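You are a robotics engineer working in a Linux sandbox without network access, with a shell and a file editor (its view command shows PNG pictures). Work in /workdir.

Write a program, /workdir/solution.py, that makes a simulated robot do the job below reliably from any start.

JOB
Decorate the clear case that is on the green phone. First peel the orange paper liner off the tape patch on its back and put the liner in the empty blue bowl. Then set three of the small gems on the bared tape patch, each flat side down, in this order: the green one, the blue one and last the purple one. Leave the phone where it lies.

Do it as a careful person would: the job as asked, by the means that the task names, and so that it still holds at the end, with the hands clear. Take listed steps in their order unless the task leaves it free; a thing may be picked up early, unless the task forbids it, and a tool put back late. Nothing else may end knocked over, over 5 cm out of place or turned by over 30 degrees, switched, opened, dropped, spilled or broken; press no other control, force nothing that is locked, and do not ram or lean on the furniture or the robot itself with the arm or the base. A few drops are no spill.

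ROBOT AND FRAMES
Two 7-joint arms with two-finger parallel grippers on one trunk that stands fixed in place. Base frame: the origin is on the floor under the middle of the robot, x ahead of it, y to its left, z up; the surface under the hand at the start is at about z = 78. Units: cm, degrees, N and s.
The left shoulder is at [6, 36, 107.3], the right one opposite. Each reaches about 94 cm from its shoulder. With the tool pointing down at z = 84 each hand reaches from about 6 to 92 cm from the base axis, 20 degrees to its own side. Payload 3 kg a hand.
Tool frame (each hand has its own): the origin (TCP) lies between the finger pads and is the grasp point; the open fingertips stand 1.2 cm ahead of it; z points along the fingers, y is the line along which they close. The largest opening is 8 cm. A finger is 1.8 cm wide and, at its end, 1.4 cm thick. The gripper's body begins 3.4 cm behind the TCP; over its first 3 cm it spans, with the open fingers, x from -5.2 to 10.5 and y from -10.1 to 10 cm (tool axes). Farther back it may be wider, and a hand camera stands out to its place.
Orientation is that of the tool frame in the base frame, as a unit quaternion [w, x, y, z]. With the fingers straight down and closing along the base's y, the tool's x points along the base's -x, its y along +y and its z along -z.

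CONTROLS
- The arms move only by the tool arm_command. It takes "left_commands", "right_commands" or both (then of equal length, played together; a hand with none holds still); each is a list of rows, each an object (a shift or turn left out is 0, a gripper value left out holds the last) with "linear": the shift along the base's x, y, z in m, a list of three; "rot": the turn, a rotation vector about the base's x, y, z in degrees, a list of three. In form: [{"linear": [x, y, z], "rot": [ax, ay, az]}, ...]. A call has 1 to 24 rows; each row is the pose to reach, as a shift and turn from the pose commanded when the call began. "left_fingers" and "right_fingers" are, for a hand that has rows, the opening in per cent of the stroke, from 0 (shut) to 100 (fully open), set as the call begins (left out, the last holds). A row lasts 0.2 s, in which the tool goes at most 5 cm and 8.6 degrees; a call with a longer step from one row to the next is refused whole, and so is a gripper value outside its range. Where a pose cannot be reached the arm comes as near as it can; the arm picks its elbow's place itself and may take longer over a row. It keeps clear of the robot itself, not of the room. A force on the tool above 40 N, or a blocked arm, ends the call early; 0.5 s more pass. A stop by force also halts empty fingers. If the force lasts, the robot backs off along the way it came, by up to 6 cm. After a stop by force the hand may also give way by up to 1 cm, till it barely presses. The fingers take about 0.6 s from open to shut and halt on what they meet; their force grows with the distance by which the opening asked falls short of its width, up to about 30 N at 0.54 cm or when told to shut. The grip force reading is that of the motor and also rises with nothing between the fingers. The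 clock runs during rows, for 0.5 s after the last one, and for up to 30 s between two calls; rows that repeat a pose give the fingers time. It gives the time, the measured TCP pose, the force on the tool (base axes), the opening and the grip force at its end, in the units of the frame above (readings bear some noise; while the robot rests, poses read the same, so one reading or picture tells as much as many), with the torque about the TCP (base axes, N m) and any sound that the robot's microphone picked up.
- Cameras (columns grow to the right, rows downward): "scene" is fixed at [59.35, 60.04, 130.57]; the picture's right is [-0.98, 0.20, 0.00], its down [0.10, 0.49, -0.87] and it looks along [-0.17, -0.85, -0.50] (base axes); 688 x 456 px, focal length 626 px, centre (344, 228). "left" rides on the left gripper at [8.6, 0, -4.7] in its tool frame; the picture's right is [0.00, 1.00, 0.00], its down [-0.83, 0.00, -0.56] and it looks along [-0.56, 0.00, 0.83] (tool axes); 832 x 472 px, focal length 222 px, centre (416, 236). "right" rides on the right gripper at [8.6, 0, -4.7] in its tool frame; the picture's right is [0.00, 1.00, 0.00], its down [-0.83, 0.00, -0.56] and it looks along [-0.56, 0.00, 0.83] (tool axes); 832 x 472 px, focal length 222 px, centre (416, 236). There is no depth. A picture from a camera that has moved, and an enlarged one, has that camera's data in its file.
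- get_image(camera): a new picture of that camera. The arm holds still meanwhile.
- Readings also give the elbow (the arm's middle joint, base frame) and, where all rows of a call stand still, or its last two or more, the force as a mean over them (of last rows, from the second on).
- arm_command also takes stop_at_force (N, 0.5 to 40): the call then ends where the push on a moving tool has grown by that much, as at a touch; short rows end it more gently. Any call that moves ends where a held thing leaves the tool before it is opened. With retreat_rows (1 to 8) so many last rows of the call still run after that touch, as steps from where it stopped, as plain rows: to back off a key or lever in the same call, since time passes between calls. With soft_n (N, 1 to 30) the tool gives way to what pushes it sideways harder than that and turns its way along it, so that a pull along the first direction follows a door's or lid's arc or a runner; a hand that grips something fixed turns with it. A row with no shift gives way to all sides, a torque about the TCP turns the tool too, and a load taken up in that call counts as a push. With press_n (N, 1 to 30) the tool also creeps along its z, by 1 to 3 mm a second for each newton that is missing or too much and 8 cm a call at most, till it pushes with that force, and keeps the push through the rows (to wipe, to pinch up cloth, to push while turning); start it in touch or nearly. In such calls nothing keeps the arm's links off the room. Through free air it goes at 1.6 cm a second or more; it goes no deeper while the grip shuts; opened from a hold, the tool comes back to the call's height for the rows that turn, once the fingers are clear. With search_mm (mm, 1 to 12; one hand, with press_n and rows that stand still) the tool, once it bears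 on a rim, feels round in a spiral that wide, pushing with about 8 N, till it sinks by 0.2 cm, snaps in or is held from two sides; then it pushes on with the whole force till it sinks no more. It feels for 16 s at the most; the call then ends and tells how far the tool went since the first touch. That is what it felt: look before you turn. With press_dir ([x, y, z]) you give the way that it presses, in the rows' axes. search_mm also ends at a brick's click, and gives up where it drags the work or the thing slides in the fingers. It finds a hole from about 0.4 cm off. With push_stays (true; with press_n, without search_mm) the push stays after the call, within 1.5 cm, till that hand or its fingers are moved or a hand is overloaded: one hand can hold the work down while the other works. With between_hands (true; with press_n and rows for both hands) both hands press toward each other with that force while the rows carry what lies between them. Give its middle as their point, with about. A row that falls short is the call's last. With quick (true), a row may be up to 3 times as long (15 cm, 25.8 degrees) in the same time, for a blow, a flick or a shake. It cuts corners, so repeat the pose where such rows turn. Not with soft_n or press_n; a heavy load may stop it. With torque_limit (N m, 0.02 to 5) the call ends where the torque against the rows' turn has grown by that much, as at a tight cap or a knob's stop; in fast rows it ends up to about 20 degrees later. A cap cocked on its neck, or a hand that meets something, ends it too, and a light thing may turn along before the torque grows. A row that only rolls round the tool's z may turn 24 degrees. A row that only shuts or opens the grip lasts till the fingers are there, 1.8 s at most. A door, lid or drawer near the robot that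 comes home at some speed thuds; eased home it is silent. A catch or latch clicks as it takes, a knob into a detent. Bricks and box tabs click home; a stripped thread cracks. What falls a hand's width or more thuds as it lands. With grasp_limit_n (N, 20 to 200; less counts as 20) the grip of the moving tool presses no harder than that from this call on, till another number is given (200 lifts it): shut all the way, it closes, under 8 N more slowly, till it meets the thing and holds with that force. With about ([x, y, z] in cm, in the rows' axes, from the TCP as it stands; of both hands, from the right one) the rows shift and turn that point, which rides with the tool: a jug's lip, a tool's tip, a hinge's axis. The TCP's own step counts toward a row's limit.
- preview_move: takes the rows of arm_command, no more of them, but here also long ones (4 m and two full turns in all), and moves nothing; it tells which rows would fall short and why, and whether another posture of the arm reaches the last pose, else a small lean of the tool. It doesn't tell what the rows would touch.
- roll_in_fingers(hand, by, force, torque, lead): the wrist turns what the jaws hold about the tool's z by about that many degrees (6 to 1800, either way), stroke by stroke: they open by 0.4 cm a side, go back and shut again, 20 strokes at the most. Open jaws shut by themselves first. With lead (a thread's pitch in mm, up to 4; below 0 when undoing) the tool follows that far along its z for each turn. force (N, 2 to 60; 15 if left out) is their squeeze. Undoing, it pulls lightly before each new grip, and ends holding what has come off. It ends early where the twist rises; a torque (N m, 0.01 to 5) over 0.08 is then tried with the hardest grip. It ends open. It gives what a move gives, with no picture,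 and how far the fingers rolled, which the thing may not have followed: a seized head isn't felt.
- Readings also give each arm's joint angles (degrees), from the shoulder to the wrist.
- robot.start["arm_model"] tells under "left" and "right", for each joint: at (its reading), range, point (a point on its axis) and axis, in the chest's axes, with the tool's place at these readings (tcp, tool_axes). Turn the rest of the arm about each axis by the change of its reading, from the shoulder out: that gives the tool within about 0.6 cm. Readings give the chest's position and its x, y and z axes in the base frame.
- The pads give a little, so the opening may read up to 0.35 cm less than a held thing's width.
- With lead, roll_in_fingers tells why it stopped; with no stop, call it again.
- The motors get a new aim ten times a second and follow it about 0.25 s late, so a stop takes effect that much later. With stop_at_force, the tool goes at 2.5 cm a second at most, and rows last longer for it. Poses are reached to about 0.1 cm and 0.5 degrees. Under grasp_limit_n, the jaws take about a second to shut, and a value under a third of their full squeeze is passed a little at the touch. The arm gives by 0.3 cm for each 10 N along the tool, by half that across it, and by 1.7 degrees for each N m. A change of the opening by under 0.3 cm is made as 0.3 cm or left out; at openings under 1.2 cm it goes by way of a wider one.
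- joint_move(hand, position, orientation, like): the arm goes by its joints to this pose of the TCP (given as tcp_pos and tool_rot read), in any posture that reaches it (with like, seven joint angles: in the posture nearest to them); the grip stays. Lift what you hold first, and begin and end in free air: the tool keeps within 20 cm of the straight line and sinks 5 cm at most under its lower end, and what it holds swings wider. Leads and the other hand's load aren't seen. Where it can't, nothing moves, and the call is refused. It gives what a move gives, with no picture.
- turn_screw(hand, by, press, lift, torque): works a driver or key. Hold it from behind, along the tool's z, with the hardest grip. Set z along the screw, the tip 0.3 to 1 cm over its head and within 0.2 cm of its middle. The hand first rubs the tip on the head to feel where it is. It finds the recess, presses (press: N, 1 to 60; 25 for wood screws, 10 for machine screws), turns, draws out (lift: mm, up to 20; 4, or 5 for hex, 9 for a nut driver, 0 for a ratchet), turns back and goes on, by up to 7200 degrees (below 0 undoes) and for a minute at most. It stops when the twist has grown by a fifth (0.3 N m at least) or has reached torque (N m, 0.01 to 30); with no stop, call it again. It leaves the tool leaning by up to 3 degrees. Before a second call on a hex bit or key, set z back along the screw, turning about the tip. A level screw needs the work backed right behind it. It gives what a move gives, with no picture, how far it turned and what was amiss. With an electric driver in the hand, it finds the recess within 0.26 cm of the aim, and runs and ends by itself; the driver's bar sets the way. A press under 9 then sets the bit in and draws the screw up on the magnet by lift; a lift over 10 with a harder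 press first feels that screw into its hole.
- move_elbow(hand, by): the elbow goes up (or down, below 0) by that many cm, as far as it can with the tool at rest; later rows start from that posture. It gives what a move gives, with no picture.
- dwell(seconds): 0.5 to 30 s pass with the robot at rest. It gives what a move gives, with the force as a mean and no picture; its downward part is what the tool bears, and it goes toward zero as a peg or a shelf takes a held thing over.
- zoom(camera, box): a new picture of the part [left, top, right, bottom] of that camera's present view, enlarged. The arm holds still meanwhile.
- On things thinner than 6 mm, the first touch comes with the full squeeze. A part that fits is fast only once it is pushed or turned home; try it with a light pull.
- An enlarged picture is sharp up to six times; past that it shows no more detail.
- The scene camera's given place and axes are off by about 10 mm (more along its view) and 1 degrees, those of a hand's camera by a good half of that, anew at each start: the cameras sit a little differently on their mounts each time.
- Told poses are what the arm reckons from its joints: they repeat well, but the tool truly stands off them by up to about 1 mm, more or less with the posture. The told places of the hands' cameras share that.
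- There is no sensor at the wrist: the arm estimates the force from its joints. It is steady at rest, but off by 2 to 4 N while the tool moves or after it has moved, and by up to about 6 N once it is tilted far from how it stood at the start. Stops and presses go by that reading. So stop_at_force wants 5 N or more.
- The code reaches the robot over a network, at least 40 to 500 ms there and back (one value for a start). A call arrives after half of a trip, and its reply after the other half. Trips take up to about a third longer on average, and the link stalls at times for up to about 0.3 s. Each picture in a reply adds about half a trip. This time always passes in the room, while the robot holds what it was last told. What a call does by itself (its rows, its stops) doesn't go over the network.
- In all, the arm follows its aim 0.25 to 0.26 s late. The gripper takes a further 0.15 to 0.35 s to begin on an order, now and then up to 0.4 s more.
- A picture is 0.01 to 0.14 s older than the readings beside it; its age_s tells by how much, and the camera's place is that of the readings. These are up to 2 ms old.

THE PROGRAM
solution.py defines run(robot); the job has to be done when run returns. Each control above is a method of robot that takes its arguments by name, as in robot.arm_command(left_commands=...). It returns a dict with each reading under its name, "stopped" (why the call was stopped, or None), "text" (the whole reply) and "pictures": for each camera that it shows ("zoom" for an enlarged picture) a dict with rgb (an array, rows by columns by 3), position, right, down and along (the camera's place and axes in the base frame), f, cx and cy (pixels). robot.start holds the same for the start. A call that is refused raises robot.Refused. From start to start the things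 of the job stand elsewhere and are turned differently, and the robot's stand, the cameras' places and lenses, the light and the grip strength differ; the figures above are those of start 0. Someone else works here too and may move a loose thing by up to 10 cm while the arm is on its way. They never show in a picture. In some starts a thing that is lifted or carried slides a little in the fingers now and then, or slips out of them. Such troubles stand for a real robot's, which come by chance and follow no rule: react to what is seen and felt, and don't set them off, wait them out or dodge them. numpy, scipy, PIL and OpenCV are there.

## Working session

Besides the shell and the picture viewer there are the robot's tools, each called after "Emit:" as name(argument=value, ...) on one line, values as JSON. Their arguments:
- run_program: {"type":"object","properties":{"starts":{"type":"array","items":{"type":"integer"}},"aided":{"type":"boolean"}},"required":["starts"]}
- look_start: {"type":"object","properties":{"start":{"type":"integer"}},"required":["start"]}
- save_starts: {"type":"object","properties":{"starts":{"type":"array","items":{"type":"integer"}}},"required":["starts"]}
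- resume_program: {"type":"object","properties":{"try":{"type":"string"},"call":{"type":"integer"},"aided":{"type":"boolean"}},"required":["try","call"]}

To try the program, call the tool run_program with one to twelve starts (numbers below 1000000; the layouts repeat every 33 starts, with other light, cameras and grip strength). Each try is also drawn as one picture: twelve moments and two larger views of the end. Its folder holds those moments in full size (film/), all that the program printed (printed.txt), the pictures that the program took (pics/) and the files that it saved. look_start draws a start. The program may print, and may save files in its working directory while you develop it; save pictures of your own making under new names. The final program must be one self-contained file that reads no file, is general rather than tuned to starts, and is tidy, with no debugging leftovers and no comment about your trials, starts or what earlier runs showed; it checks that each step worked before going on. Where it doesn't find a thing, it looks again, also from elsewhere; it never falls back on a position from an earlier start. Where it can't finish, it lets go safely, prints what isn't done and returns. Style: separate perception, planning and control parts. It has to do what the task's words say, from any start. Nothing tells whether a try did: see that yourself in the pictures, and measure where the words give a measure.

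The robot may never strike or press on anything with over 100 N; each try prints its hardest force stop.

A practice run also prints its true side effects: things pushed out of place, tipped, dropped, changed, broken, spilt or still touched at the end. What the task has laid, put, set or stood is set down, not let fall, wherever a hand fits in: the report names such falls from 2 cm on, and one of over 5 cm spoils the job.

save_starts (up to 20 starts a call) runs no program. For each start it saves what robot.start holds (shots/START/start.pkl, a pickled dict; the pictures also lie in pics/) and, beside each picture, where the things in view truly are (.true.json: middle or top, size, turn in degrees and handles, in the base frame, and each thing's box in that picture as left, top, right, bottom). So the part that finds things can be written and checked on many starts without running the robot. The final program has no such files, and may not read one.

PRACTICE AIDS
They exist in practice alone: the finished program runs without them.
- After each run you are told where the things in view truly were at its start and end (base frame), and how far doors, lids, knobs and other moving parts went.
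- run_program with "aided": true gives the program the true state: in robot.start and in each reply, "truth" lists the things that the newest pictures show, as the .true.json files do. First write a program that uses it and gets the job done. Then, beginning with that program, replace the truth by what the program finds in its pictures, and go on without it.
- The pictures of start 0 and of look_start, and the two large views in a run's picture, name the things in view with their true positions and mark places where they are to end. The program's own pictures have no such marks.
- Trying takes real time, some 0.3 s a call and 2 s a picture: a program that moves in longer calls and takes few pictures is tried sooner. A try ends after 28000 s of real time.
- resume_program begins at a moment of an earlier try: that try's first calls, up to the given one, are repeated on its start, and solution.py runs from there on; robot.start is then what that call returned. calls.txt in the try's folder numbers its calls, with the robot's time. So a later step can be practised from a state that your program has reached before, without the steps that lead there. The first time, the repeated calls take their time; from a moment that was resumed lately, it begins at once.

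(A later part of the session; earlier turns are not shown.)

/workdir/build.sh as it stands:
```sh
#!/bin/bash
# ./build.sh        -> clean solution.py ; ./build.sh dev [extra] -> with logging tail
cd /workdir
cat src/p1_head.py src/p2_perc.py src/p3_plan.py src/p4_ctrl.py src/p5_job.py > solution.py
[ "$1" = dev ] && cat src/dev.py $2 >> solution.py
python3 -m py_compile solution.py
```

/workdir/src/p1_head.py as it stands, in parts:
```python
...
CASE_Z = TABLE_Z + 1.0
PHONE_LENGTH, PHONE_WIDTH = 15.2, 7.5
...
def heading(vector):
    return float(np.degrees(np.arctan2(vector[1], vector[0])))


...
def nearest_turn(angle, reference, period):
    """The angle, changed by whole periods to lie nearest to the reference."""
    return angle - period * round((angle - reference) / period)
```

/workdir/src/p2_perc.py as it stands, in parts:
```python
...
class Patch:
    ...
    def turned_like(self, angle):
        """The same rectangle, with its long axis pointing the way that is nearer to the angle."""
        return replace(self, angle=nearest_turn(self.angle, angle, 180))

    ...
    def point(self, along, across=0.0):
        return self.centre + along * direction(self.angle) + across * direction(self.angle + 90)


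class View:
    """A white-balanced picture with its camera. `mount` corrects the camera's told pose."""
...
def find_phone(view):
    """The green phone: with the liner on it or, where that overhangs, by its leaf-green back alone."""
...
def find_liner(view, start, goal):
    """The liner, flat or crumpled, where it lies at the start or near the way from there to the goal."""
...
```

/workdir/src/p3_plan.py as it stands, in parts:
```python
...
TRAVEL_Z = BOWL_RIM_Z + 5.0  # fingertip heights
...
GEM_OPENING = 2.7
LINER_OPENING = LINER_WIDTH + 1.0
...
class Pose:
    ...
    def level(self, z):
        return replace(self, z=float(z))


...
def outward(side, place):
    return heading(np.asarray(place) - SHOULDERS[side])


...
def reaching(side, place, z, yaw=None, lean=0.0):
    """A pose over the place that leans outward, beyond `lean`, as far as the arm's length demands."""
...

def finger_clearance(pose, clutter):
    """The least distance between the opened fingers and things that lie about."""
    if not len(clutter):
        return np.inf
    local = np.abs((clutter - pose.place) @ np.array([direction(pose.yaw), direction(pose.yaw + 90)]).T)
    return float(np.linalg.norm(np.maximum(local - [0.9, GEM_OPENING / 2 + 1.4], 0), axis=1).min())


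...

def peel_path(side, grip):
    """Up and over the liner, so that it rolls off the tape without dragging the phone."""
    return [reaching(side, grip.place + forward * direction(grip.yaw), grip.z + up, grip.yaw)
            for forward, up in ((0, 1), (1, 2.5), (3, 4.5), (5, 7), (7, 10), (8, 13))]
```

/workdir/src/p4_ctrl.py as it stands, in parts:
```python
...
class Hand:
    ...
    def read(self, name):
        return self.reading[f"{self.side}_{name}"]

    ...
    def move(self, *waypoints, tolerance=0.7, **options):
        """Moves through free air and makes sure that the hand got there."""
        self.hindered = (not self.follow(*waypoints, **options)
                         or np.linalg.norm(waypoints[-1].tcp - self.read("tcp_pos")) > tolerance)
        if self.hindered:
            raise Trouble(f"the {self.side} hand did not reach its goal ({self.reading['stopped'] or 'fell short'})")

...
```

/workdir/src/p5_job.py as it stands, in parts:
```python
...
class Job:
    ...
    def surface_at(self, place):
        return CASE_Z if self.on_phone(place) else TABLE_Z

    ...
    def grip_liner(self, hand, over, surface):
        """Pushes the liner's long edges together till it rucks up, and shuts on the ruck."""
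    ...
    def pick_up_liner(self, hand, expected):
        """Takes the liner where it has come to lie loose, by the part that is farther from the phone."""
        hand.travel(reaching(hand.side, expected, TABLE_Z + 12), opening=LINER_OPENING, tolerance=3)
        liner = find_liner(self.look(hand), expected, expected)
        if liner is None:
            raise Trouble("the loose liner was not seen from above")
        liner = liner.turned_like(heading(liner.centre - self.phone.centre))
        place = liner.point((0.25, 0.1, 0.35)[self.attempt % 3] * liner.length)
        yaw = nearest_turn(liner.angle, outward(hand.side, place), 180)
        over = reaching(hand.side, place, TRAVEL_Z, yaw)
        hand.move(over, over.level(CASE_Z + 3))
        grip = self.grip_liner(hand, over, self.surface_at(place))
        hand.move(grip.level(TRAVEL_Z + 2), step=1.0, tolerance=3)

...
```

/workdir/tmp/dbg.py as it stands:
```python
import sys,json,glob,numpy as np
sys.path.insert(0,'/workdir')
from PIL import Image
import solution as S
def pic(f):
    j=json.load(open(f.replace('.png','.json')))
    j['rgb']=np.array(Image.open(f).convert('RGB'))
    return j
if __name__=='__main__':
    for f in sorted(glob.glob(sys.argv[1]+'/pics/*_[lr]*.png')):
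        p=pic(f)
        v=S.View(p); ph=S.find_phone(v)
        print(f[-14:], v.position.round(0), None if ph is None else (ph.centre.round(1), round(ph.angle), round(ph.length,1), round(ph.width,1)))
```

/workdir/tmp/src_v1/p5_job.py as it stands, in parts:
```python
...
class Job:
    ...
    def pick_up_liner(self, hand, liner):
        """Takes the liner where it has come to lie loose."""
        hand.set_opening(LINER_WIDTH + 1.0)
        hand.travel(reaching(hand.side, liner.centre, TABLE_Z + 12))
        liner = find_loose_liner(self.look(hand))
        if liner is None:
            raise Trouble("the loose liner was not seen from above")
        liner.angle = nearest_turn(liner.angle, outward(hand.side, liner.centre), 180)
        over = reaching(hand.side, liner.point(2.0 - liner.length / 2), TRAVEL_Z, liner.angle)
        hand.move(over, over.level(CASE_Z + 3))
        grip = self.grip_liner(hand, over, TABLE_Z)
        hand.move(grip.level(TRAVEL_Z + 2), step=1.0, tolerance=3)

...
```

Emit:
run_program(starts=[14,21,3,12,24,6], aided=true)

```text
start 14: the program ran to its end; ended at 387 s after 225 calls; force stops 0; side effects: none; picture: runs/052_start14/film.png
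truly, at the start (base frame, cm): orange tape liner middle [58.6, 4.9, 79.0], its own corners [[53.1, 7.1, 79.0], [53.5, 2.0, 79.0], [64.0, 2.8, 79.0], [63.6, 7.9, 79.0]], 100% lying open; soaking bowl middle [38.9, 11.2, 81.0], turned -68.0 degrees; flat-back gem middle [62.4, -10.2, 78.2], turned 16.0 degrees; taped case back top [58.7, 5.0, 79.0], turned -86.0 degrees; flat-back gem middle [24.5, 19.8, 78.2], turned -154.0 degrees; flat-back gem middle [42.0, 0.0, 78.2], turned -71.0 degrees; bead bowl middle [64.0, 41.0, 80.8], turned -90.0 degrees; spoon middle [50.5, 41.0, 78.9], turned -82.0 degrees; water bead pouch middle [59.7, 16.4, 78.6]; denim phone case middle [62.0, -28.5, 78.9], turned -89.0 degrees; dry beads jar lid middle [81.0, 44.0, 83.0], turned -90.0 degrees; dry beads jar middle [81.0, 44.0, 80.6], turned -90.0 degrees; charging pad middle [83.0, 28.5, 78.4], turned -90.0 degrees; yellow backdrop board middle [61.5, -33.5, 78.2], turned -91.0 degrees; clear phone case middle [59.9, 5.1, 78.5], turned -86.0 degrees; phone middle [59.9, 5.1, 78.5], turned -86.0 degrees
truly, at the end (base frame, cm): orange tape liner middle [39.0, 10.5, 79.9], its own corners [[34.0, 10.9, 80.2], [36.4, 8.3, 82.4], [43.9, 10.8, 81.5], [41.4, 14.9, 79.8]], 68% lying open; soaking bowl middle [38.9, 11.2, 81.0], turned -68.0 degrees; flat-back gem middle [56.1, 5.0, 79.3], turned 2.0 degrees; taped case back top [59.0, 5.2, 79.0], turned -88.0 degrees; flat-back gem middle [59.1, 5.1, 79.3], turned 110.0 degrees; flat-back gem middle [62.0, 5.0, 79.3], turned 1.0 degrees; loaded glue stick middle [59.8, -61.4, 90.7], slid to 0.0 (shut 0.0, open 4.6); glue gun plug middle [50.0, -74.2, 93.4], turned 180.0 degrees; glue gun middle [63.2, -60.8, 84.2], turned 10.0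 degrees; spoon middle [50.5, 41.0, 78.9], turned -82.0 degrees; denim pocket middle [57.2, -41.1, 78.6], its own corners [[53.0, -37.6, 78.5], [52.3, -43.6, 78.5], [57.2, -44.8, 78.8], [58.1, -37.6, 78.7]], 77% lying open; glue gun trigger middle [64.2, -60.6, 82.7], slid to -0.0 (shut 0.0, open 1.1); bead bowl middle [64.0, 41.0, 80.8], turned -90.0 degrees
truly, parts that move: loaded glue stick slides from 0 (shut) to 46 (open) mm: 0 at the start, 0 to 0 on the way, 0 at the end; glue gun switch slides from 0 (shut) to 8 (open) mm: -0 at the start, -0 to -0 on the way, -0 at the end; rubber roll turns from 0 (shut) to 360 (open) degrees: 0 at the start, 0 to 0 on the way, 0 at the end; phone power key slides from 0 (shut) to 0 (open) mm: -0 at the start, -0 to -0 on the way, -0 at the end; glue gun trigger slides from 0 (shut) to 11 (open) mm: -0 at the start, -0 to -0 on the way, -0 at the end; phone volume up key slides from 0 (shut) to 0 (open) mm: -0 at the start, -0 to -0 on the way, -0 at the end; phone volume down key slides from 0 (shut) to 0 (open) mm: -0 at the start, -0 to -0 on the way, -0 at the end
INJECT liner 0.6 [48.6  9.2 92.3]
Trying again: the liner slipped out of the fingers.
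The liner is in the bowl and the gems are on the tape.

start 21: the program ran to its end; ended at 452 s after 222 calls; force stops 0; side effects: none; picture: runs/052_start21/film.png
truly, at the start (base frame, cm): orange tape liner middle [68.6, -0.1, 79.0], its own corners [[63.1, 2.1, 79.0], [63.5, -3.0, 79.0], [74.0, -2.2, 79.0], [73.6, 2.9, 79.0]], 100% lying open; soaking bowl middle [40.1, 0.9, 81.0], turned 96.0 degrees; flat-back gem middle [55.1, -7.3, 78.2], turned 114.0 degrees; taped case back top [68.7, 0.0, 79.0], turned -86.0 degrees; flat-back gem middle [43.3, 23.3, 78.2], turned -68.0 degrees; flat-back gem middle [36.6, 13.5, 78.2], turned 115.0 degrees; spoon middle [60.5, 36.0, 78.9], turned -82.0 degrees; bead bowl middle [74.0, 36.0, 80.8], turned -90.0 degrees; clear phone case middle [69.9, 0.1, 78.5], turned -86.0 degrees; phone middle [69.9, 0.1, 78.5], turned -86.0 degrees; denim phone case middle [72.0, -33.5, 78.9], turned -89.0 degrees; water bead pouch middle [69.7, 11.4, 78.6]; yellow backdrop board middle [71.5, -38.5, 78.2], turned -91.0 degrees; dry beads jar lid middle [91.0, 39.0, 83.0], turned -90.0 degrees; rubber roll middle [90.5, -8.5, 79.3], turned to 0.0 degrees (shut 0.0, open 360.0); denim pocket middle [67.2, -46.1, 78.6], its own corners [[63.0, -42.6, 78.5], [62.3, -48.6, 78.5], [67.2, -49.8, 78.8], [68.1, -42.6, 78.7]], 77% lying open
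truly, at the end (base frame, cm): orange tape liner middle [40.5, 0.1, 80.4], its own corners [[41.0, -3.5, 82.1], [43.0, -3.8, 81.6], [41.1, 4.8, 81.3], [37.5, 3.8, 78.7]], 59% lying open; soaking bowl middle [40.1, 0.9, 81.0], turned 96.0 degrees; flat-back gem middle [65.6, -0.7, 79.3], turned 85.0 degrees; taped case back top [68.7, -0.5, 79.0], turned -87.0 degrees; flat-back gem middle [68.5, -0.6, 79.3], turned -124.0 degrees; flat-back gem middle [71.5, -0.4, 79.3], turned 154.0 degrees; loaded glue stick middle [69.8, -66.4, 90.7], slid to 0.0 (shut 0.0, open 4.6); glue gun plug middle [60.0, -79.2, 93.4], turned 180.0 degrees
truly, parts that move: rubber roll turns from 0 (shut) to 360 (open) degrees: 0 at the start, 0 to 0 on the way, 0 at the end; loaded glue stick slides from 0 (shut) to 46 (open) mm: 0 at the start, 0 to 0 on the way, 0 at the end; phone power key slides from 0 (shut) to 0 (open) mm: -0 at the start, -0 to -0 on the way, -0 at the end; power key cover slides from 0 (shut) to 1 (open) mm: -0 at the start, -0 to -0 on the way, -0 at the end; volume up key cover slides from 0 (shut) to 1 (open) mm: -0 at the start, -0 to -0 on the way, -0 at the end
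INJECT liner 0.0 [73.7 -1.1 92.3]
Trying again: the liner slipped out of the fingers.
The liner is in the bowl and the gems are on the tape.

start 3: the program ran to its end; ended at 666 s after 367 calls; force stops 0; side effects: phone was pushed out of place; picture: runs/052_start3/film.png
truly, at the start (base frame, cm): orange tape liner middle [63.6, 9.9, 79.0], its own corners [[58.1, 12.1, 79.0], [58.5, 7.0, 79.0], [69.0, 7.8, 79.0], [68.6, 12.9, 79.0]], 100% lying open; soaking bowl middle [40.5, -4.5, 81.0], turned -34.0 degrees; flat-back gem middle [63.5, 0.2, 78.2], turned -146.0 degrees; taped case back top [63.7, 10.0, 79.0], turned -86.0 degrees; flat-back gem middle [26.8, 23.1, 78.2], turned 15.0 degrees; flat-back gem middle [52.3, 12.9, 78.2], turned -2.0 degrees; spoon middle [55.5, 46.0, 78.9], turned -82.0 degrees; denim phone case middle [67.0, -23.5, 78.9], turned -89.0 degrees; water bead pouch middle [64.7, 21.4, 78.6]; yellow backdrop board middle [66.5, -28.5, 78.2], turned -91.0 degrees; denim pocket middle [62.2, -36.1, 78.6], its own corners [[58.0, -32.6, 78.5], [57.3, -38.6, 78.5], [62.2, -39.8, 78.8], [63.1, -32.6, 78.7]], 77% lying open; bead bowl middle [69.0, 46.0, 80.8], turned -90.0 degrees; clear phone case middle [64.9, 10.1, 78.5], turned -86.0 degrees; phone middle [64.9, 10.1, 78.5], turned -86.0 degrees; brass jeans button middle [72.0, -36.5, 78.6], turned -90.0 degrees; flat-back gem middle [87.1, -8.1, 78.6], turned -39.0 degrees
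truly, at the end (base frame, cm): orange tape liner middle [65.8, -3.3, 78.5], its own corners [[64.5, -1.7, 79.3], [62.7, 0.5, 78.0], [66.3, -8.7, 78.2], [70.6, -5.9, 78.3]], 80% lying open; soaking bowl middle [40.5, -4.5, 81.0], turned -34.0 degrees; flat-back gem middle [62.5, -1.2, 78.2], turned -148.0 degrees; taped case back top [63.3, 4.6, 79.0], turned -107.0 degrees; flat-back gem middle [26.8, 23.1, 78.2], turned 15.0 degrees; flat-back gem middle [52.3, 12.9, 78.2], turned -2.0 degrees; glue gun plug middle [55.0, -69.2, 93.4], turned 180.0 degrees; loaded glue stick middle [64.8, -56.4, 90.7], slid to 0.0 (shut 0.0, open 4.6); spoon middle [55.5, 46.0, 78.9], turned -82.0 degrees; glue gun middle [68.2, -55.8, 84.2], turned 10.0 degrees; glue gun cord middle [57.2, -65.5, 80.7]
truly, parts that move: loaded glue stick slides from 0 (shut) to 46 (open) mm: 0 at the start, 0 to 0 on the way, 0 at the end; glue gun switch slides from 0 (shut) to 8 (open) mm: -0 at the start, -0 to -0 on the way, -0 at the end; rubber roll turns from 0 (shut) to 360 (open) degrees: 0 at the start, 0 to 0 on the way, 0 at the end; phone power key slides from 0 (shut) to 0 (open) mm: -0 at the start, -0 to -0 on the way, -0 at the end; phone volume up key slides from 0 (shut) to 0 (open) mm: -0 at the start, -0 to -0 on the way, -0 at the end
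INJECT liner 0.3 [60.   5.5 92.3]
Trying again: the liner slipped out of the fingers.
Trying again: the fingers missed the liner.
Trying again: the fingers missed the liner.
Trying again: the fingers missed the liner.
Trying again: the fingers missed the liner.
Trying again: the fingers missed the liner.
Trying again: the fingers missed the liner.
Trying again: the fingers missed the liner.
Trying again: the fingers missed the liner.
Gave up: the fingers missed the liner.
Not done: put the liner in the bowl; set the green gem on the tape; set the blue gem on the tape; set the purple gem on the tape.

start 12: the program ran to its end; ended at 493 s after 275 calls; force stops 0; side effects: none; picture: runs/052_start12/film.png
truly, at the start (base frame, cm): orange tape liner middle [58.6, 4.9, 79.0], its own corners [[53.2, 7.1, 79.0], [53.5, 2.0, 79.0], [64.0, 2.8, 79.0], [63.6, 7.9, 79.0]], 100% lying open; soaking bowl middle [32.9, -14.6, 81.0], turned -137.0 degrees; flat-back gem middle [53.6, -1.7, 78.2], turned 88.0 degrees; taped case back top [58.7, 5.0, 79.0], turned -86.0 degrees; flat-back gem middle [29.9, 14.0, 78.2], turned -32.0 degrees; flat-back gem middle [21.8, 4.4, 78.2], turned 9.0 degrees; denim phone case middle [62.0, -28.5, 78.9], turned -89.0 degrees; spoon middle [50.5, 41.0, 78.9], turned -82.0 degrees; yellow backdrop board middle [61.5, -33.5, 78.2], turned -91.0 degrees; water bead pouch middle [59.7, 16.4, 78.6]; clear phone case middle [59.9, 5.1, 78.5], turned -86.0 degrees; phone middle [59.9, 5.1, 78.5], turned -86.0 degrees; bead bowl middle [64.0, 41.0, 80.8], turned -90.0 degrees; denim pocket middle [57.2, -41.2, 78.6], its own corners [[53.0, -37.6, 78.5], [52.3, -43.6, 78.5], [57.2, -44.8, 78.8], [58.1, -37.6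, 78.7]], 77% lying open; brass jeans button middle [67.0, -41.5, 78.6], turned -90.0 degrees; flat-back gem middle [82.1, -13.2, 78.6], turned -39.0 degrees
truly, at the end (base frame, cm): orange tape liner middle [33.2, -14.6, 79.9], its own corners [[32.6, -10.6, 80.2], [30.5, -10.5, 79.9], [33.2, -19.0, 81.8], [35.2, -17.7, 81.9]], 43% lying open; soaking bowl middle [32.9, -14.6, 81.0], turned -137.0 degrees; flat-back gem middle [55.4, 4.8, 79.3], turned -178.0 degrees; taped case back top [58.5, 4.9, 79.0], turned -88.0 degrees; flat-back gem middle [58.3, 4.9, 79.3], turned -95.0 degrees; flat-back gem middle [61.3, 4.9, 79.3], turned 10.0 degrees; left filming lamp switch middle [32.8, -75.9, 110.3], turned to 7.0 degrees (shut -7.0, open 7.0); right filming lamp switch middle [29.2, -75.9, 110.3], turned to 7.0 degrees (shut -7.0, open 7.0); loaded glue stick middle [59.8, -61.4, 90.7], slid to 0.0 (shut 0.0, open 4.6); glue gun plug middle [50.0, -74.2, 93.4], turned 180.0 degrees; glue gun middle [63.2, -60.8, 84.2], turned 10.0 degrees; spoon middle [50.5, 41.0, 78.9], turned -82.0 degrees; denim pocket middle [57.2, -41.2, 78.6], its own corners [[53.0, -37.6, 78.5], [52.3, -43.6, 78.5], [57.2, -44.8, 78.8], [58.1, -37.6, 78.7]], 77% lying open; glue gun trigger middle [64.2, -60.7, 82.7], slid to -0.0 (shut 0.0, open 1.1); bead bowl middle [64.0, 41.0, 80.8], turned -90.0 degrees
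truly, parts that move: left filming lamp switch turns from -7 (shut) to 7 (open) degrees: 7 at the start, 7 to 7 on the way, 7 at the end; right filming lamp switch turns from -7 (shut) to 7 (open) degrees: 7 at the start, 7 to 7 on the way, 7 at the end; loaded glue stick slides from 0 (shut) to 46 (open) mm: 0 at the start, 0 to 0 on the way, 0 at the end; glue gun switch slides from 0 (shut) to 8 (open) mm: -0 at the start, -0 to -0 on the way, -0 at the end; rubber roll turns from 0 (shut) to 360 (open) degrees: 0 at the start, 0 to 0 on the way, 0 at the end; phone power key slides from 0 (shut) to 0 (open) mm: -0 at the start, -0 to -0 on the way, -0 at the end; glue gun trigger slides from 0 (shut) to 11 (open) mm: -0 at the start, -0 to -0 on the way, -0 at the end; power key cover slides from 0 (shut) to 1 (open) mm: -0 at the start, -0 to -0 on the way, -0 at the end
INJECT liner 0.0 [63.7  4.  92.3]
Trying again: the liner slipped out of the fingers.
Trying again: the fingers missed the green gem.
Trying again: the left hand did not reach its goal (fell short).
The liner is in the bowl and the gems are on the tape.

start 24: the program ran to its end; ended at 423 s after 249 calls; force stops 0; side effects: none; picture: runs/052_start24/film.png
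truly, at the start (base frame, cm): orange tape liner middle [58.6, 4.9, 79.0], its own corners [[53.1, 7.1, 79.0], [53.5, 2.0, 79.0], [64.0, 2.8, 79.0], [63.6, 7.9, 79.0]], 100% lying open; soaking bowl middle [42.0, -2.6, 81.0], turned -19.0 degrees; flat-back gem middle [53.4, -11.3, 78.2], turned 85.0 degrees; taped case back top [58.7, 5.0, 79.0], turned -86.0 degrees; flat-back gem middle [37.9, 31.9, 78.2], turned 157.0 degrees; flat-back gem middle [29.4, 3.1, 78.2], turned -112.0 degrees; denim phone case middle [62.0, -28.5, 78.9], turned -89.0 degrees; flat-back gem middle [82.1, -13.1, 78.6], turned -39.0 degrees; rubber roll middle [80.5, -3.5, 79.3], turned to 0.0 degrees (shut 0.0, open 360.0); flat-back gem middle [83.5, -17.3, 78.6], turned -90.0 degrees; gem dish middle [83.5, -15.0, 78.7], turned -90.0 degrees; clear phone case middle [59.9, 5.1, 78.5], turned -86.0 degrees; yellow backdrop board middle [61.5, -33.5, 78.2], turned -91.0 degrees; phone middle [59.9, 5.1, 78.5], turned -86.0 degrees; spoon middle [50.5, 41.0, 78.9], turned -82.0 degrees; rubber hand roller middle [80.1, 2.9, 78.8], turned -86.0 degrees
truly, at the end (base frame, cm): orange tape liner middle [42.1, -2.1, 79.9], its own corners [[39.1, -2.2, 81.6], [38.1, -2.0, 80.0], [45.7, -2.3, 79.2], [46.0, -2.5, 79.6]], 36% lying open; soaking bowl middle [42.0, -2.6, 81.0], turned -19.0 degrees; flat-back gem middle [55.5, 5.2, 79.3], turned 60.0 degrees; taped case back top [58.5, 5.3, 79.0], turned -88.0 degrees; flat-back gem middle [58.3, 5.2, 79.3], turned 95.0 degrees; flat-back gem middle [61.2, 5.4, 79.3], turned -84.0 degrees; loaded glue stick middle [59.8, -61.4, 90.7], slid to 0.0 (shut 0.0, open 4.6); glue gun plug middle [50.0, -74.2, 93.4], turned 180.0 degrees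; glue gun middle [63.2, -60.8, 84.2], turned 10.0 degrees; spoon middle [50.5, 41.0, 78.9], turned -82.0 degrees; denim pocket middle [57.2, -41.1, 78.6], its own corners [[53.0, -37.6, 78.5], [52.3, -43.6, 78.5], [57.2, -44.8, 78.8], [58.1, -37.6, 78.7]], 77% lying open; glue gun trigger middle [64.2, -60.6, 82.7], slid to -0.0 (shut 0.0, open 1.1); bead bowl middle [64.0, 41.0, 80.8], turned -90.0 degrees
truly, parts that move: rubber roll turns from 0 (shut) to 360 (open) degrees: 0 at the start, 0 to 0 on the way, 0 at the end; phone power key slides from 0 (shut) to 0 (open) mm: -0 at the start, -0 to -0 on the way, -0 at the end; power key cover slides from 0 (shut) to 1 (open) mm: -0 at the start, -0 to -0 on the way, -0 at the end; glue gun trigger slides from 0 (shut) to 11 (open) mm: -0 at the start, -0 to -0 on the way, -0 at the end; phone volume down key slides from 0 (shut) to 0 (open) mm: -0 at the start, -0 to -0 on the way, -0 at the end; loaded glue stick slides from 0 (shut) to 46 (open) mm: 0 at the start, 0 to 0 on the way, 0 at the end; phone volume up key slides from 0 (shut) to 0 (open) mm: -0 at the start, -0 to -0 on the way, -0 at the end; kitchen scale tare button slides from 0 (shut) to 2 (open) mm: -0 at the start, -0 to -0 on the way, -0 at the end
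INJECT liner 0.0 [63.6  5.  92.3]
Trying again: the liner slipped out of the fingers.
Trying again: the fingers missed the green gem.
Trying again: the green gem has moved.
The liner is in the bowl and the gems are on the tape.

start 6: the program ran to its end; ended at 453 s after 225 calls; force stops 0; side effects: none; picture: runs/052_start6/film.png
truly, at the start (base frame, cm): orange tape liner middle [73.6, 4.9, 79.0], its own corners [[68.2, 7.1, 79.0], [68.5, 2.0, 79.0], [79.0, 2.8, 79.0], [78.6, 7.9, 79.0]], 100% lying open; soaking bowl middle [46.8, -30.2, 81.0], turned -144.0 degrees; flat-back gem middle [62.0, -7.9, 78.2], turned -59.0 degrees; taped case back top [73.7, 5.0, 79.0], turned -86.0 degrees; flat-back gem middle [53.3, 31.5, 78.2], turned -3.0 degrees; flat-back gem middle [43.4, 18.2, 78.2], turned -90.0 degrees; denim phone case middle [77.0, -28.5, 78.9], turned -89.0 degrees; spoon middle [65.5, 41.0, 78.9], turned -82.0 degrees; yellow backdrop board middle [76.5, -33.5, 78.2], turned -91.0 degrees; denim pocket middle [72.2, -41.2, 78.6], its own corners [[68.0, -37.6, 78.5], [67.3, -43.6, 78.5], [72.2, -44.8, 78.8], [73.1, -37.6, 78.7]], 77% lying open; water bead pouch middle [74.7, 16.4, 78.6]; bead bowl middle [79.0, 41.0, 80.8], turned -90.0 degrees; brass jeans button middle [82.0, -41.5, 78.6], turned -90.0 degrees; clear phone case middle [74.9, 5.1, 78.5], turned -86.0 degrees; phone middle [74.9, 5.1, 78.5], turned -86.0 degrees; loaded glue stick middle [74.8, -61.4, 90.7], slid to 0.0 (shut 0.0, open 4.6)
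truly, at the end (base frame, cm): orange tape liner middle [47.0, -30.2, 79.6], its own corners [[43.3, -30.0, 78.7], [45.7, -31.3, 78.9], [50.8, -28.7, 81.6], [47.9, -26.1, 80.1]], 42% lying open; soaking bowl middle [46.8, -30.2, 81.0], turned -144.0 degrees; flat-back gem middle [71.0, 4.6, 79.3], turned -81.0 degrees; taped case back top [74.1, 4.9, 79.0], turned -86.0 degrees; flat-back gem middle [73.9, 4.9, 79.3], turned 4.0 degrees; flat-back gem middle [76.9, 5.2, 79.3], turned -62.0 degrees; glue gun plug middle [65.0, -74.2, 93.4], turned 180.0 degrees; loaded glue stick middle [74.8, -61.4, 90.7], slid to 0.0 (shut 0.0, open 4.6)
truly, parts that move: loaded glue stick slides from 0 (shut) to 46 (open) mm: 0 at the start, 0 to 0 on the way, 0 at the end; rubber roll turns from 0 (shut) to 360 (open) degrees: 0 at the start, 0 to 0 on the way, 0 at the end; phone power key slides from 0 (shut) to 0 (open) mm: -0 at the start, -0 to -0 on the way, -0 at the end; glue gun switch slides from 0 (shut) to 8 (open) mm: -0 at the start, -0 to -0 on the way, -0 at the end; kitchen scale tare button slides from 0 (shut) to 2 (open) mm: -0 at the start, -0 to -0 on the way, -0 at the end
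INJECT liner 0.6 [ 59.5 -15.1  92.3]
Trying again: the liner slipped out of the fingers.
The liner is in the bowl and the gems are on the tape.
```

```bash
cd /workdir; for s in 12 24; do echo == $s; awk '/> set_gem \[.green/{c++} c>=1' runs/052_start$s/log.txt | cut -c1-190 | sed -n 1,48p; done
```

```text
== 12
> set_gem ['green']
  211.6 l n5 op2.70  -> 53.54,-1.75,91.06 y-38 l0.2 gap 2.66 gf 0.0 F [0.9, 0.8, 1.2]  
> sight_gem ['left', 'green']
GEM green [53.59 -1.69] err fwd/side -0.02 -0.0 tilt 0
  215.1 l n10   -> 53.54,-1.69,84.45 y-89 l-0.1 gap 2.66 gf 0.1 F [0.7, 1.0, 0.7]  
> sight_gem ['left', 'green']
GEM green [53.63 -1.65] err fwd/side -0.05 0.03 tilt 0
> take_gem ['left', 'green', Pose(x=53.62510272178039, y=-1.6537844306833462, z=78.0, yaw=-88.38175461771623, lean=0.0, roll=0.0)]
  216.6 l n2   -> 53.61,-1.63,80.01 y-89 l0.1 gap 2.66 gf 0.1 F [0.2, 1.5, 0.0]  
  217.9 l n3  {'stop_at_force': 8} -> 53.68,-1.60,78.95 y-89 l0.1 gap 2.66 gf 0.1 F [-0.1, 0.8, 0.2]  
  223.6 l n24  {'stop_at_force': 5} -> 53.67,-1.66,77.97 y-88 l0.0 gap 2.66 gf 0.4 F [0.1, 0.4, 0.9] eft hand): the force on the tool changed by as much as was asked; the  
  225.0 l n4  {'press_n': 4} -> 53.68,-1.67,77.97 y-88 l-0.0 gap 2.66 gf 0.3 F [-0.4, 0.9, 3.3]  
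  226.5 l n4 op2.35  -> 53.68,-1.67,77.97 y-88 l-0.0 gap 2.35 gf 0.8 F [-0.2, 0.3, 3.2]  
  228.0 l n4 op2.00  -> 53.70,-1.67,77.97 y-88 l-0.0 gap 1.97 gf 0.0 F [0.2, 0.3, 3.4]  
  229.5 l n4 op1.65  -> 53.70,-1.68,77.97 y-88 l-0.0 gap 1.68 gf 0.7 F [-0.3, 0.6, 3.7]  
  230.9 l n4 op2.05  -> 53.69,-1.67,77.97 y-88 l-0.0 gap 2.09 gf 0.0 F [-0.4, 0.6, 3.7]  
  233.0 l n7   -> 53.57,-1.65,78.48 y-89 l-0.0 gap 2.09 gf 0.0 F [0.5, -0.3, 0.0]  
  234.1 l n2   -> 53.60,-1.64,78.64 y-89 l-0.0 gap 2.09 gf 0.0 F [0.3, 0.3, -0.1]  
  235.6 l n4 op2.07  -> 53.60,-1.64,78.63 y-89 l-0.0 gap 2.09 gf 0.1 F [0.5, 0.3, -0.2]  
  237.4 l n4 op1.42  -> 53.67,-1.62,78.66 y-88 l-0.0 gap 1.39 gf 0.0 F [0.5, 0.4, -0.2]  
  238.9 l n4 op1.55  -> 53.67,-1.62,78.65 y-88 l-0.0 gap 1.39 gf 0.1 F [0.4, 0.3, -0.2]  
  240.7 l n3   -> 53.60,-1.64,78.36 y-89 l-0.0 gap 1.68 gf 0.0 F [0.0, 0.2, 0.5]  
  244.8 l n17   -> 53.61,-1.67,77.95 y-89 l-0.0 gap 1.68 gf 0.4 F [-0.8, 1.3, 5.1]  
  245.8 l n2   -> 53.61,-1.67,77.95 y-89 l-0.0 gap 1.68 gf 0.5 F [-0.7, 1.3, 5.2]  
  248.3 l n9   -> 53.62,-1.68,80.24 y-89 l-0.0 gap 1.68 gf 0.2 F [1.0, 0.2, -1.3]  
> check_load ['left', 'green']
SHOWS False 0.0 [[53.6, -1.7, 78.2]]
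TROUBLE in check_load the fingers missed the green gem
TROUBLE in take_gem the fingers missed the green gem
TROUBLE in set_gem the fingers missed the green gem
  250.6 l n4 op2.70  -> 53.63,-1.67,80.21 y-88 l-0.0 gap 2.66 gf 0.0 F [1.0, 0.2, -1.0]  
  252.4 l n6   -> 53.64,-1.65,88.85 y-88 l0.0 gap 2.66 gf 0.1 F [0.9, 0.2, -0.1]  
> set_gem ['green']
  255.9 l n14 op2.70  -> 53.68,-1.64,91.00 y-8 l-0.2 gap 2.66 gf 0.0 F [-0.3, 0.9, 0.3]  
> sight_gem ['left', 'green']
GEM green [53.66 -1.77] err fwd/side 0.07 -0.06 tilt 0
  260.0 l n13   -> 53.65,-1.79,84.54 y-79 l0.0 gap 2.66 gf 0.1 F [-1.0, 0.7, 0.7]  
> sight_gem ['left', 'green']
GEM green [53.64 -1.69] err fwd/side -0.0 0.04 tilt 0
> take_gem ['left', 'green', Pose(x=53.63594619468549, y=-1.69266096810898, z=78.0, yaw=-78.40082196492276, lean=0.0, roll=0.0)]
  261.6 l n2   -> 53.61,-1.66,79.97 y-78 l-0.2 gap 2.66 gf 0.0 F [-1.0, 0.1, -0.3]  
  262.9 l n3  {'stop_at_force': 8} -> 53.67,-1.73,78.85 y-79 l0.2 gap 2.66 gf 0.1 F [-0.8, 0.4, 1.0]  
  268.3 l n24  {'stop_at_force': 5} -> 53.59,-1.73,77.99 y-79 l0.2 gap 2.64 gf 0.0 F [-1.0, 0.7, 4.6]  
  269.4 l n12  {'stop_at_force': 5} -> 53.70,-1.66,77.97 y-79 l0.1 gap 2.66 gf 0.1 F [0.4, -0.4, 0.9] ft hand): the force on the tool changed by as much as was asked; the c 
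  270.8 l n4  {'press_n': 4} -> 53.70,-1.66,77.96 y-79 l0.2 gap 2.66 gf 0.0 F [-0.4, 0.4, 3.1]  
  272.3 l n4 op2.35  -> 53.72,-1.66,77.96 y-79 l0.2 gap 2.35 gf 0.0 F [0.7, 0.3, 3.2]  
  273.8 l n4 op2.00  -> 53.72,-1.66,77.96 y-79 l0.2 gap 1.97 gf 0.3 F [0.0, 0.2, 3.3]  
  275.3 l n4 op1.65  -> 53.72,-1.66,77.96 y-79 l-0.0 gap 1.68 gf 0.2 F [-0.1, 0.3, 3.3]  
== 24
> set_gem ['green']
  197.2 l n15   -> 43.93,48.01,118.08 y-30 l0.2 gap 6.09 gf 0.1 F [-0.9, -1.8, 0.0]  
  201.3 r n14 op2.70  -> 53.24,-11.20,91.00 y28 l0.2 gap 2.73 gf 0.0 F [-1.4, -0.3, 0.1]  
> sight_gem ['right', 'green']
GEM green [ 53.4  -11.32] err fwd/side -0.01 -0.02 tilt 0
  204.9 r n12   -> 53.46,-11.36,84.52 y97 l-0.3 gap 2.73 gf 0.0 F [-0.5, 0.0, 0.9]  
> sight_gem ['right', 'green']
GEM green [ 53.39 -11.31] err fwd/side -0.01 0.01 tilt 0
> take_gem ['right', 'green', Pose(x=53.388065594173405, y=-11.307815264547443, z=78.0, yaw=97.50694550979756, lean=0.0, roll=0.0)]
  206.3 r n2   -> 53.34,-11.25,79.98 y97 l0.2 gap 2.73 gf 0.2 F [0.2, -0.6, 1.4]  
  207.5 r n3  {'stop_at_force': 8} -> 53.39,-11.37,78.91 y97 l0.1 gap 2.73 gf 0.1 F [-0.3, 0.0, 0.3]  
  212.8 r n24  {'stop_at_force': 5} -> 53.39,-11.33,78.01 y98 l-0.2 gap 2.73 gf 0.0 F [0.3, -1.2, 0.1] ight hand): the force on the tool changed by as much as was asked; the 
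  214.2 r n4  {'press_n': 4} -> 53.40,-11.32,78.01 y98 l-0.2 gap 2.71 gf 0.0 F [-1.4, -2.3, 4.8]  
  215.6 r n4 op2.35  -> 53.42,-11.31,78.01 y98 l-0.2 gap 2.31 gf 0.1 F [1.0, -1.9, 2.7]  
  216.9 r n4 op2.00  -> 53.42,-11.31,78.01 y98 l-0.0 gap 1.99 gf 0.1 F [0.4, -2.2, 3.0]  
  218.3 r n4 op1.65  -> 53.43,-11.31,78.00 y98 l-0.0 gap 1.62 gf 0.2 F [0.8, -2.1, 3.1]  
  220.1 r n4 op2.05  -> 53.43,-11.31,78.00 y98 l-0.0 gap 1.99 gf 0.0 F [0.6, -2.0, 3.1]  
  222.2 r n7   -> 53.38,-11.33,78.52 y97 l-0.0 gap 2.02 gf 0.1 F [-2.0, -0.2, -0.2]  
  223.2 r n2   -> 53.39,-11.34,78.65 y98 l-0.0 gap 2.02 gf 0.1 F [-0.8, 0.3, -0.6]  
  224.6 r n4 op2.07  -> 53.39,-11.33,78.65 y98 l-0.0 gap 2.02 gf 0.1 F [-0.8, 0.3, -0.4]  
  226.2 r n4 op1.42  -> 53.39,-11.33,78.65 y98 l-0.0 gap 1.41 gf 0.0 F [-0.9, 0.3, -0.6]  
  227.6 r n4 op1.55  -> 53.40,-11.33,78.65 y98 l-0.0 gap 1.41 gf 0.0 F [-0.8, 0.4, -0.6]  
  228.8 r n3   -> 53.37,-11.25,78.38 y97 l-0.0 gap 1.41 gf 0.1 F [0.2, -0.7, 0.4]  
  232.6 r n16   -> 53.43,-11.32,78.01 y98 l-0.0 gap 1.43 gf 0.7 F [-1.5, -0.8, 5.8]  
  233.6 r n2   -> 53.43,-11.32,78.01 y98 l-0.0 gap 1.43 gf 0.0 F [-1.4, -0.8, 5.5]  
  235.8 r n8   -> 53.37,-11.32,80.13 y98 l-0.0 gap 1.41 gf 0.1 F [0.5, 0.4, -0.5]  
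> check_load ['right', 'green']
SHOWS False 0.0 []
TROUBLE in check_load the fingers missed the green gem
TROUBLE in take_gem the fingers missed the green gem
TROUBLE in set_gem the fingers missed the green gem
  237.6 r n4 op2.70  -> 53.37,-11.32,80.17 y97 l-0.0 gap 2.71 gf 0.1 F [-0.4, 0.1, -1.1]  
  239.4 r n6   -> 53.34,-11.32,88.89 y97 l-0.0 gap 2.71 gf 0.1 F [0.4, -0.3, -0.9]  
> set_gem ['green']
  241.6 r n8 op2.70  -> 53.38,-11.28,91.03 y58 l-0.2 gap 2.71 gf 0.1 F [0.2, 0.4, -1.6]  
> sight_gem ['right', 'green']
GEM green [61.4  -6.72] err fwd/side -0.02 -0.01 tilt 0
TROUBLE in set_gem the green gem has moved
> set_gem ['green']
  244.8 r n11 op2.70  -> 61.41,-6.77,91.02 y-3 l-0.2 gap 2.71 gf 0.1 F [-0.7, -0.4, 0.0]  
> sight_gem ['right', 'green']
GEM green [61.43 -6.71] err fwd/side 0.03 -0.01 tilt 0
  247.6 r n7   -> 61.46,-6.71,84.43 y28 l0.2 gap 2.71 gf 0.1 F [-0.1, 0.9, 0.6]  
> sight_gem ['right', 'green']
GEM green [61.4  -6.69] err fwd/side 0.01 0.01 tilt 0
> take_gem ['right', 'green', Pose(x=61.40248339458536, y=-6.692541918619376, z=78.0, yaw=27.848583932268404, lean=0.0, roll=0.0)]
  249.0 r n2   -> 61.41,-6.68,80.09 y28 l0.3 gap 2.71 gf 0.0 F [-0.4, 0.0, -0.3]  
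  250.2 r n3  {'stop_at_force': 8} -> 61.39,-6.71,78.83 y28 l-0.2 gap 2.71 gf 0.1 F [-0.5, 0.1, 0.5]  
```

```bash
cd /workdir; awk '/INJECT/{c++} c>=1' runs/052_start3/log.txt | grep -v "press_n': 7" | cut -c1-170 | sed -n 1,75p; ls runs/052_start3/pics/*.png | sed -n 22,40p
```

```text
INJECT liner 0.3
> view_bowl ['left']
  135.7 l n10   -> 41.44,-5.78,94.87 y-50 l0.0 gap 0.0 gf 14.9 F [0.9, 0.7, 1.6]  
BOWL [40.5, -4.5, 81.0] seen [40.34 -4.5 ]
LINER [65.5, 4.7, 79.0] [[63.8, 3.6, 79.5], [61.2, 2.6, 78.0], [71.0, 4.2, 78.4], [69.1, 8.8, 79.8]]
> check_load ['left', 'liner']
TROUBLE in check_load the liner slipped out of the fingers
TROUBLE in lay_liner_in_bowl the liner slipped out of the fingers
TROUBLE in remove_liner the liner slipped out of the fingers
  138.4 l n4 op2.70  -> 41.48,-5.76,94.86 y-50 l-0.0 gap 2.7 gf 0.0 F [0.8, 0.7, 1.6]  
> remove_liner []
> view_bowl ['left']
  139.9 l n3   -> 41.66,-6.11,94.88 y-50 l-0.0 gap 2.7 gf 0.0 F [0.2, -0.3, 0.4]  
BOWL [40.5, -4.5, 81.0] seen [40.28 -4.45]
LINER [65.5, 4.7, 79.0] [[63.8, 3.6, 79.5], [61.2, 2.6, 78.0], [71.0, 4.2, 78.4], [69.1, 8.8, 79.8]]
> view_phone ['left']
  143.4 l n9   -> 63.28,9.92,92.04 y-24 l0.1 gap 2.7 gf 0.1 F [0.7, -0.6, 1.2]  
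PHONE [64.8, 10.4, 78.5] -88.0 seen [64.64 10.35] 1.8 14.9 7.2 off -1.3
> pick_up_liner ['left', array([65.59628296,  4.83034992])]
  146.2 l n4 op6.10  -> 65.60,4.77,89.96 y-28 l-0.0 gap 6.1 gf 0.0 F [-0.1, 0.7, 1.1]  
  149.5 l n9   -> 64.70,4.51,82.07 y21 l-0.2 gap 6.1 gf 0.1 F [0.0, 0.7, 0.1]  
> grip_liner ['left', Pose(x=64.72860746787059, y=4.517243140226987, z=88.9, yaw=20.72555923461914, lean=0.0, roll=0.0), 78.0]
  151.8 l n7  {'stop_at_force': 8} -> 64.76,4.61,78.96 y21 l0.2 gap 6.12 gf 0.3 F [0.2, 0.6, 4.0]  
  154.1 l n24  {'stop_at_force': 5} -> 64.75,4.61,78.96 y21 l0.2 gap 6.1 gf 0.4 F [0.0, 0.3, 2.4] ft hand): the force on the tool changed by as much as was asked; the c 
  155.7 l n4  {'press_n': 4} -> 64.75,4.61,78.96 y21 l0.2 gap 6.1 gf 0.0 F [0.1, 0.2, 3.9]  
  159.0 l n4 op5.78  -> 64.78,4.66,78.95 y21 l0.3 gap 5.81 gf 0.3 F [-0.4, 0.2, 5.6]  
  162.2 l n4 op5.46  -> 64.80,4.68,78.97 y21 l-0.1 gap 5.42 gf 0.7 F [0.6, 0.4, 6.5]  
  165.5 l n4 op5.14  -> 64.80,4.71,78.97 y21 l0.3 gap 5.13 gf 0.5 F [-0.5, 1.3, 6.1]  
  168.8 l n4 op4.82  -> 64.82,4.66,78.97 y21 l0.1 gap 4.86 gf 1.0 F [-0.3, 0.1, 8.3]  
  172.1 l n4 op4.50  -> 64.83,4.69,78.97 y21 l0.1 gap 4.49 gf 0.4 F [-0.1, 0.4, 6.9]  
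  175.4 l n4 op4.18  -> 64.86,4.68,78.98 y21 l0.4 gap 4.18 gf 0.6 F [0.1, 0.8, 7.4]  
  178.8 l n4 op3.86  -> 64.85,4.63,78.98 y21 l0.4 gap 3.89 gf 0.2 F [1.3, 1.5, 4.6]  
  182.1 l n4 op3.54  -> 64.88,4.66,78.94 y21 l0.2 gap 3.54 gf 0.7 F [-0.2, 1.8, 8.2]  
  183.8 l n4   -> 64.66,4.57,79.01 y21 l0.2 gap 3.52 gf 0.1 F [0.6, 1.4, 1.4]  
  185.2 l n3   -> 64.72,4.48,79.27 y20 l-0.2 gap 3.5 gf 0.0 F [0.4, 0.2, 1.1]  
  186.6 l n3   -> 65.49,4.81,79.34 y21 l-0.2 gap 3.5 gf 0.1 F [-0.5, -0.2, 0.6]  
  190.3 l n7 op0.00  -> 65.47,4.81,79.33 y21 l0.1 gap 0.0 gf 20.1 F [0.5, -0.9, 1.2]  
> check_load ['left', 'liner']
TROUBLE in check_load the fingers missed the liner
TROUBLE in grip_liner the fingers missed the liner
TROUBLE in pick_up_liner the fingers missed the liner
TROUBLE in remove_liner the fingers missed the liner
  192.3 l n4 op2.70  -> 65.47,4.81,79.33 y21 l0.1 gap 2.7 gf 0.0 F [0.5, -0.9, 1.1]  
  194.6 l n7   -> 65.48,4.78,88.77 y21 l0.1 gap 2.7 gf 0.0 F [1.0, -0.6, 0.3]  
> remove_liner []
> view_bowl ['left']
  198.0 l n13   -> 41.54,-5.91,94.95 y-50 l0.1 gap 2.7 gf 0.1 F [1.1, -0.6, 0.5]  
BOWL [40.5, -4.5, 81.0] seen [40.33 -4.46]
LINER [66.1, 2.8, 78.5] [[64.1, 2.4, 79.3], [61.2, 1.8, 78.0], [71.1, 0.8, 78.2], [70.6, 5.9, 78.3]]
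> view_phone ['left']
  201.5 l n9   -> 63.20,10.26,92.02 y-24 l-0.1 gap 2.7 gf 0.1 F [0.3, -0.5, 0.5]  
PHONE [65.0, 9.7, 78.5] -86.0 seen [64.86  9.67] 4.0 14.9 7.3 off -1.3
> pick_up_liner ['left', array([65.78754425,  3.09020829])]
  204.3 l n4 op6.10  -> 65.81,3.09,89.97 y-28 l-0.2 gap 6.1 gf 0.1 F [0.3, 0.1, 0.6]  
  207.5 l n8   -> 68.99,3.32,82.06 y7 l0.2 gap 6.1 gf 0.0 F [-0.1, -0.8, 2.2]  
> grip_liner ['left', Pose(x=69.04102738887187, y=3.3236011161878016, z=88.9, yaw=6.9529571533203125, lean=0.0, roll=0.0), 78.0]
  209.8 l n7  {'stop_at_force': 8} -> 69.03,3.33,79.00 y7 l0.0 gap 6.1 gf 0.1 F [0.2, 0.0, 4.2]  
  212.0 l n24  {'stop_at_force': 5} -> 69.02,3.32,79.00 y7 l-0.1 gap 6.1 gf 0.1 F [1.3, -0.2, 2.5] ft hand): the force on the tool changed by as much as was asked; the c 
  213.7 l n4  {'press_n': 4} -> 69.02,3.32,79.00 y7 l0.0 gap 6.1 gf 0.1 F [1.2, 0.2, 3.9]  
  217.0 l n4 op5.78  -> 69.04,3.33,79.00 y7 l-0.2 gap 5.81 gf 0.9 F [0.0, 0.2, 6.4]  
  220.3 l n4 op5.46  -> 69.11,3.34,78.96 y7 l-0.1 gap 5.42 gf 0.4 F [0.2, -0.2, 6.5]  
  223.7 l n4 op5.14  -> 69.13,3.34,78.97 y7 l-0.2 gap 5.15 gf 0.7 F [-1.5, -0.2, 7.4]  
  226.9 l n4 op4.82  -> 69.16,3.29,78.96 y7 l0.0 gap 4.85 gf 0.4 F [1.4, 0.5, 6.5]  
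  230.3 l n4 op4.50  -> 69.15,3.33,78.97 y7 l-0.1 gap 4.45 gf 0.5 F [0.8, 1.6, 7.5]  
  233.6 l n4 op4.18  -> 69.13,3.34,78.96 y7 l0.1 gap 4.18 gf 1.5 F [2.0, 1.5, 7.0]  
  237.0 l n4 op3.86  -> 69.14,3.32,78.97 y7 l0.0 gap 3.88 gf 0.0 F [1.8, -0.4, 5.9]  
  240.3 l n4 op3.54  -> 69.14,3.36,78.96 y7 l0.1 gap 3.6 gf 0.1 F [1.1, 0.8, 8.5]  
  241.9 l n4   -> 69.00,3.30,78.99 y7 l-0.2 gap 3.6 gf 0.6 F [0.0, 1.1, 4.9]  
  243.6 l n4   -> 69.04,3.32,79.22 y7 l-0.0 gap 3.59 gf 0.0 F [0.2, 0.4, 0.5]  
  244.6 l n1   -> 68.99,3.22,79.28 y7 l-0.1 gap 3.59 gf 0.0 F [-0.7, 0.1, 1.4]  
  246.1 l n3   -> 69.81,3.51,79.26 y7 l0.4 gap 3.59 gf 0.1 F [0.0, 0.2, 1.8]  
  250.0 l n7 op0.00  -> 69.82,3.50,79.28 y7 l0.2 gap 0.0 gf 10.0 F [-0.2, -0.1, 0.2]  
> check_load ['left', 'liner']
TROUBLE in check_load the fingers missed the liner
TROUBLE in grip_liner the fingers missed the liner
runs/052_start3/pics/083_left.png
runs/052_start3/pics/085_left.png
runs/052_start3/pics/094_left.png
runs/052_start3/pics/098_left.png
runs/052_start3/pics/100_left.png
runs/052_start3/pics/103_left.png
runs/052_start3/pics/136_left.png
runs/052_start3/pics/138_left.png
runs/052_start3/pics/141_left.png
runs/052_start3/pics/174_left.png
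runs/052_start3/pics/176_left.png
runs/052_start3/pics/178_left.png
runs/052_start3/pics/209_left.png
runs/052_start3/pics/212_left.png
runs/052_start3/pics/214_left.png
runs/052_start3/pics/244_left.png
runs/052_start3/pics/247_left.png
runs/052_start3/pics/249_left.png
runs/052_start3/pics/279_left.png
```

View /workdir/runs/052_start3/pics/103_left.png

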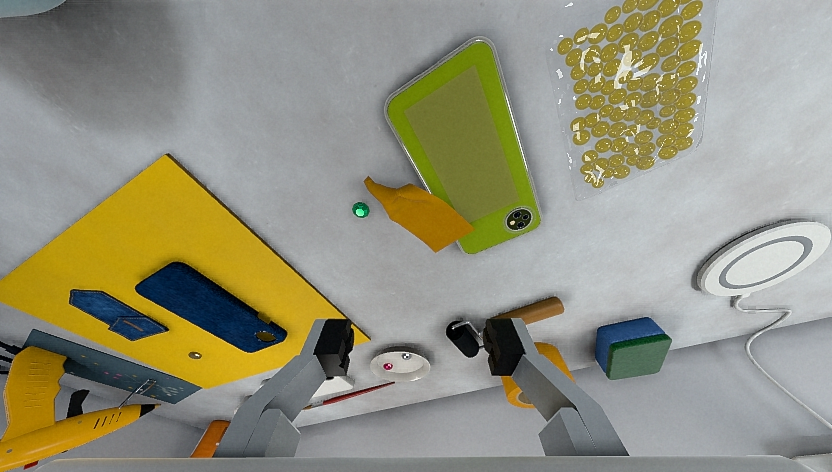

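```bash
cd /workdir; cp -r src tmp/src_052; python3 - <<'E'
p='src/p3_plan.py'; s=open(p).read()
s=s.replace('''def peel_path(side, grip):''','''def loose_liner_grips(side, liner, phone):
    """Poses for pinching a loose liner; only those with the fingers beside the phone, if there are any."""
    liner = liner.turned_like(heading(liner.centre - phone.centre))
    poses = [reaching(side, liner.point(along * liner.length, across * liner.width), TRAVEL_Z,
                      nearest_turn(liner.angle + turn, outward(side, liner.centre), 180))
             for turn, alongs, acrosses in ((0, (0.25, 0.1, 0.35), (0,)), (90, (0, 0.15), (0, 0.25, -0.25)))
             for along in alongs for across in acrosses]
    covered = np.array([phone.point(a * PHONE_LENGTH, b * PHONE_WIDTH)
                        for a in np.linspace(-0.5, 0.5, 31) for b in np.linspace(-0.5, 0.5, 16)])
    return [pose for pose in poses if finger_clearance(pose, covered, LINER_OPENING) > 0.2] or poses


def peel_path(side, grip):''')
s=s.replace('''def finger_clearance(pose, clutter):''','''def finger_clearance(pose, clutter, opening=GEM_OPENING):''')
s=s.replace('''[0.9, GEM_OPENING / 2 + 1.4]''','''[0.9, opening / 2 + 1.4]''')
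open(p,'w').write(s)
p='src/p5_job.py'; s=open(p).read()
old=s[s.index("        liner = liner.turned_like(heading(liner.centre - self.phone.centre))"):s.index("        hand.move(grip.level(TRAVEL_Z + 2), step=1.0")]
s=s.replace(old,'''        grips = loose_liner_grips(hand.side, liner, self.phone)
        over = grips[(self.attempt - 1) % len(grips)]
        hand.move(over, over.level(CASE_Z + 3))
        grip = self.grip_liner(hand, over, self.surface_at(over.place))
''')
s=s.replace("Takes the liner where it has come to lie loose, by the part that is farther from the phone.","Takes the liner where it has come to lie loose.")
open(p,'w').write(s)
E
./build.sh; cd tmp; python3 - <<'E'
from dbg import *
v=S.View(pic('/workdir/runs/052_start3/pics/103_left.png'))
ph=S.find_phone(S.View(pic('/workdir/runs/052_start3/pics/100_left.png'))); print(ph.centre,ph.angle)
l=S.find_liner(v,np.array([65.6,4.8]),np.array([65.6,4.8])); print(l.centre,l.angle,l.length,l.width)
for p in S.loose_liner_grips('left',l,ph): print(p)
E
```

```text
[65.15996552 10.11718178] 1.818303108215332
[66.16941071  4.61477709] 20.72555923461914 10.02904987335205 4.360456466674805
Pose(x=66.5551934833043, y=3.595208338270889, z=88.9, yaw=-69.27444076538086, lean=0.0, roll=0.0)
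Pose(x=65.14818860845003, y=3.0628281049925956, z=88.9, yaw=-69.27444076538086, lean=0.0, roll=0.0)
```

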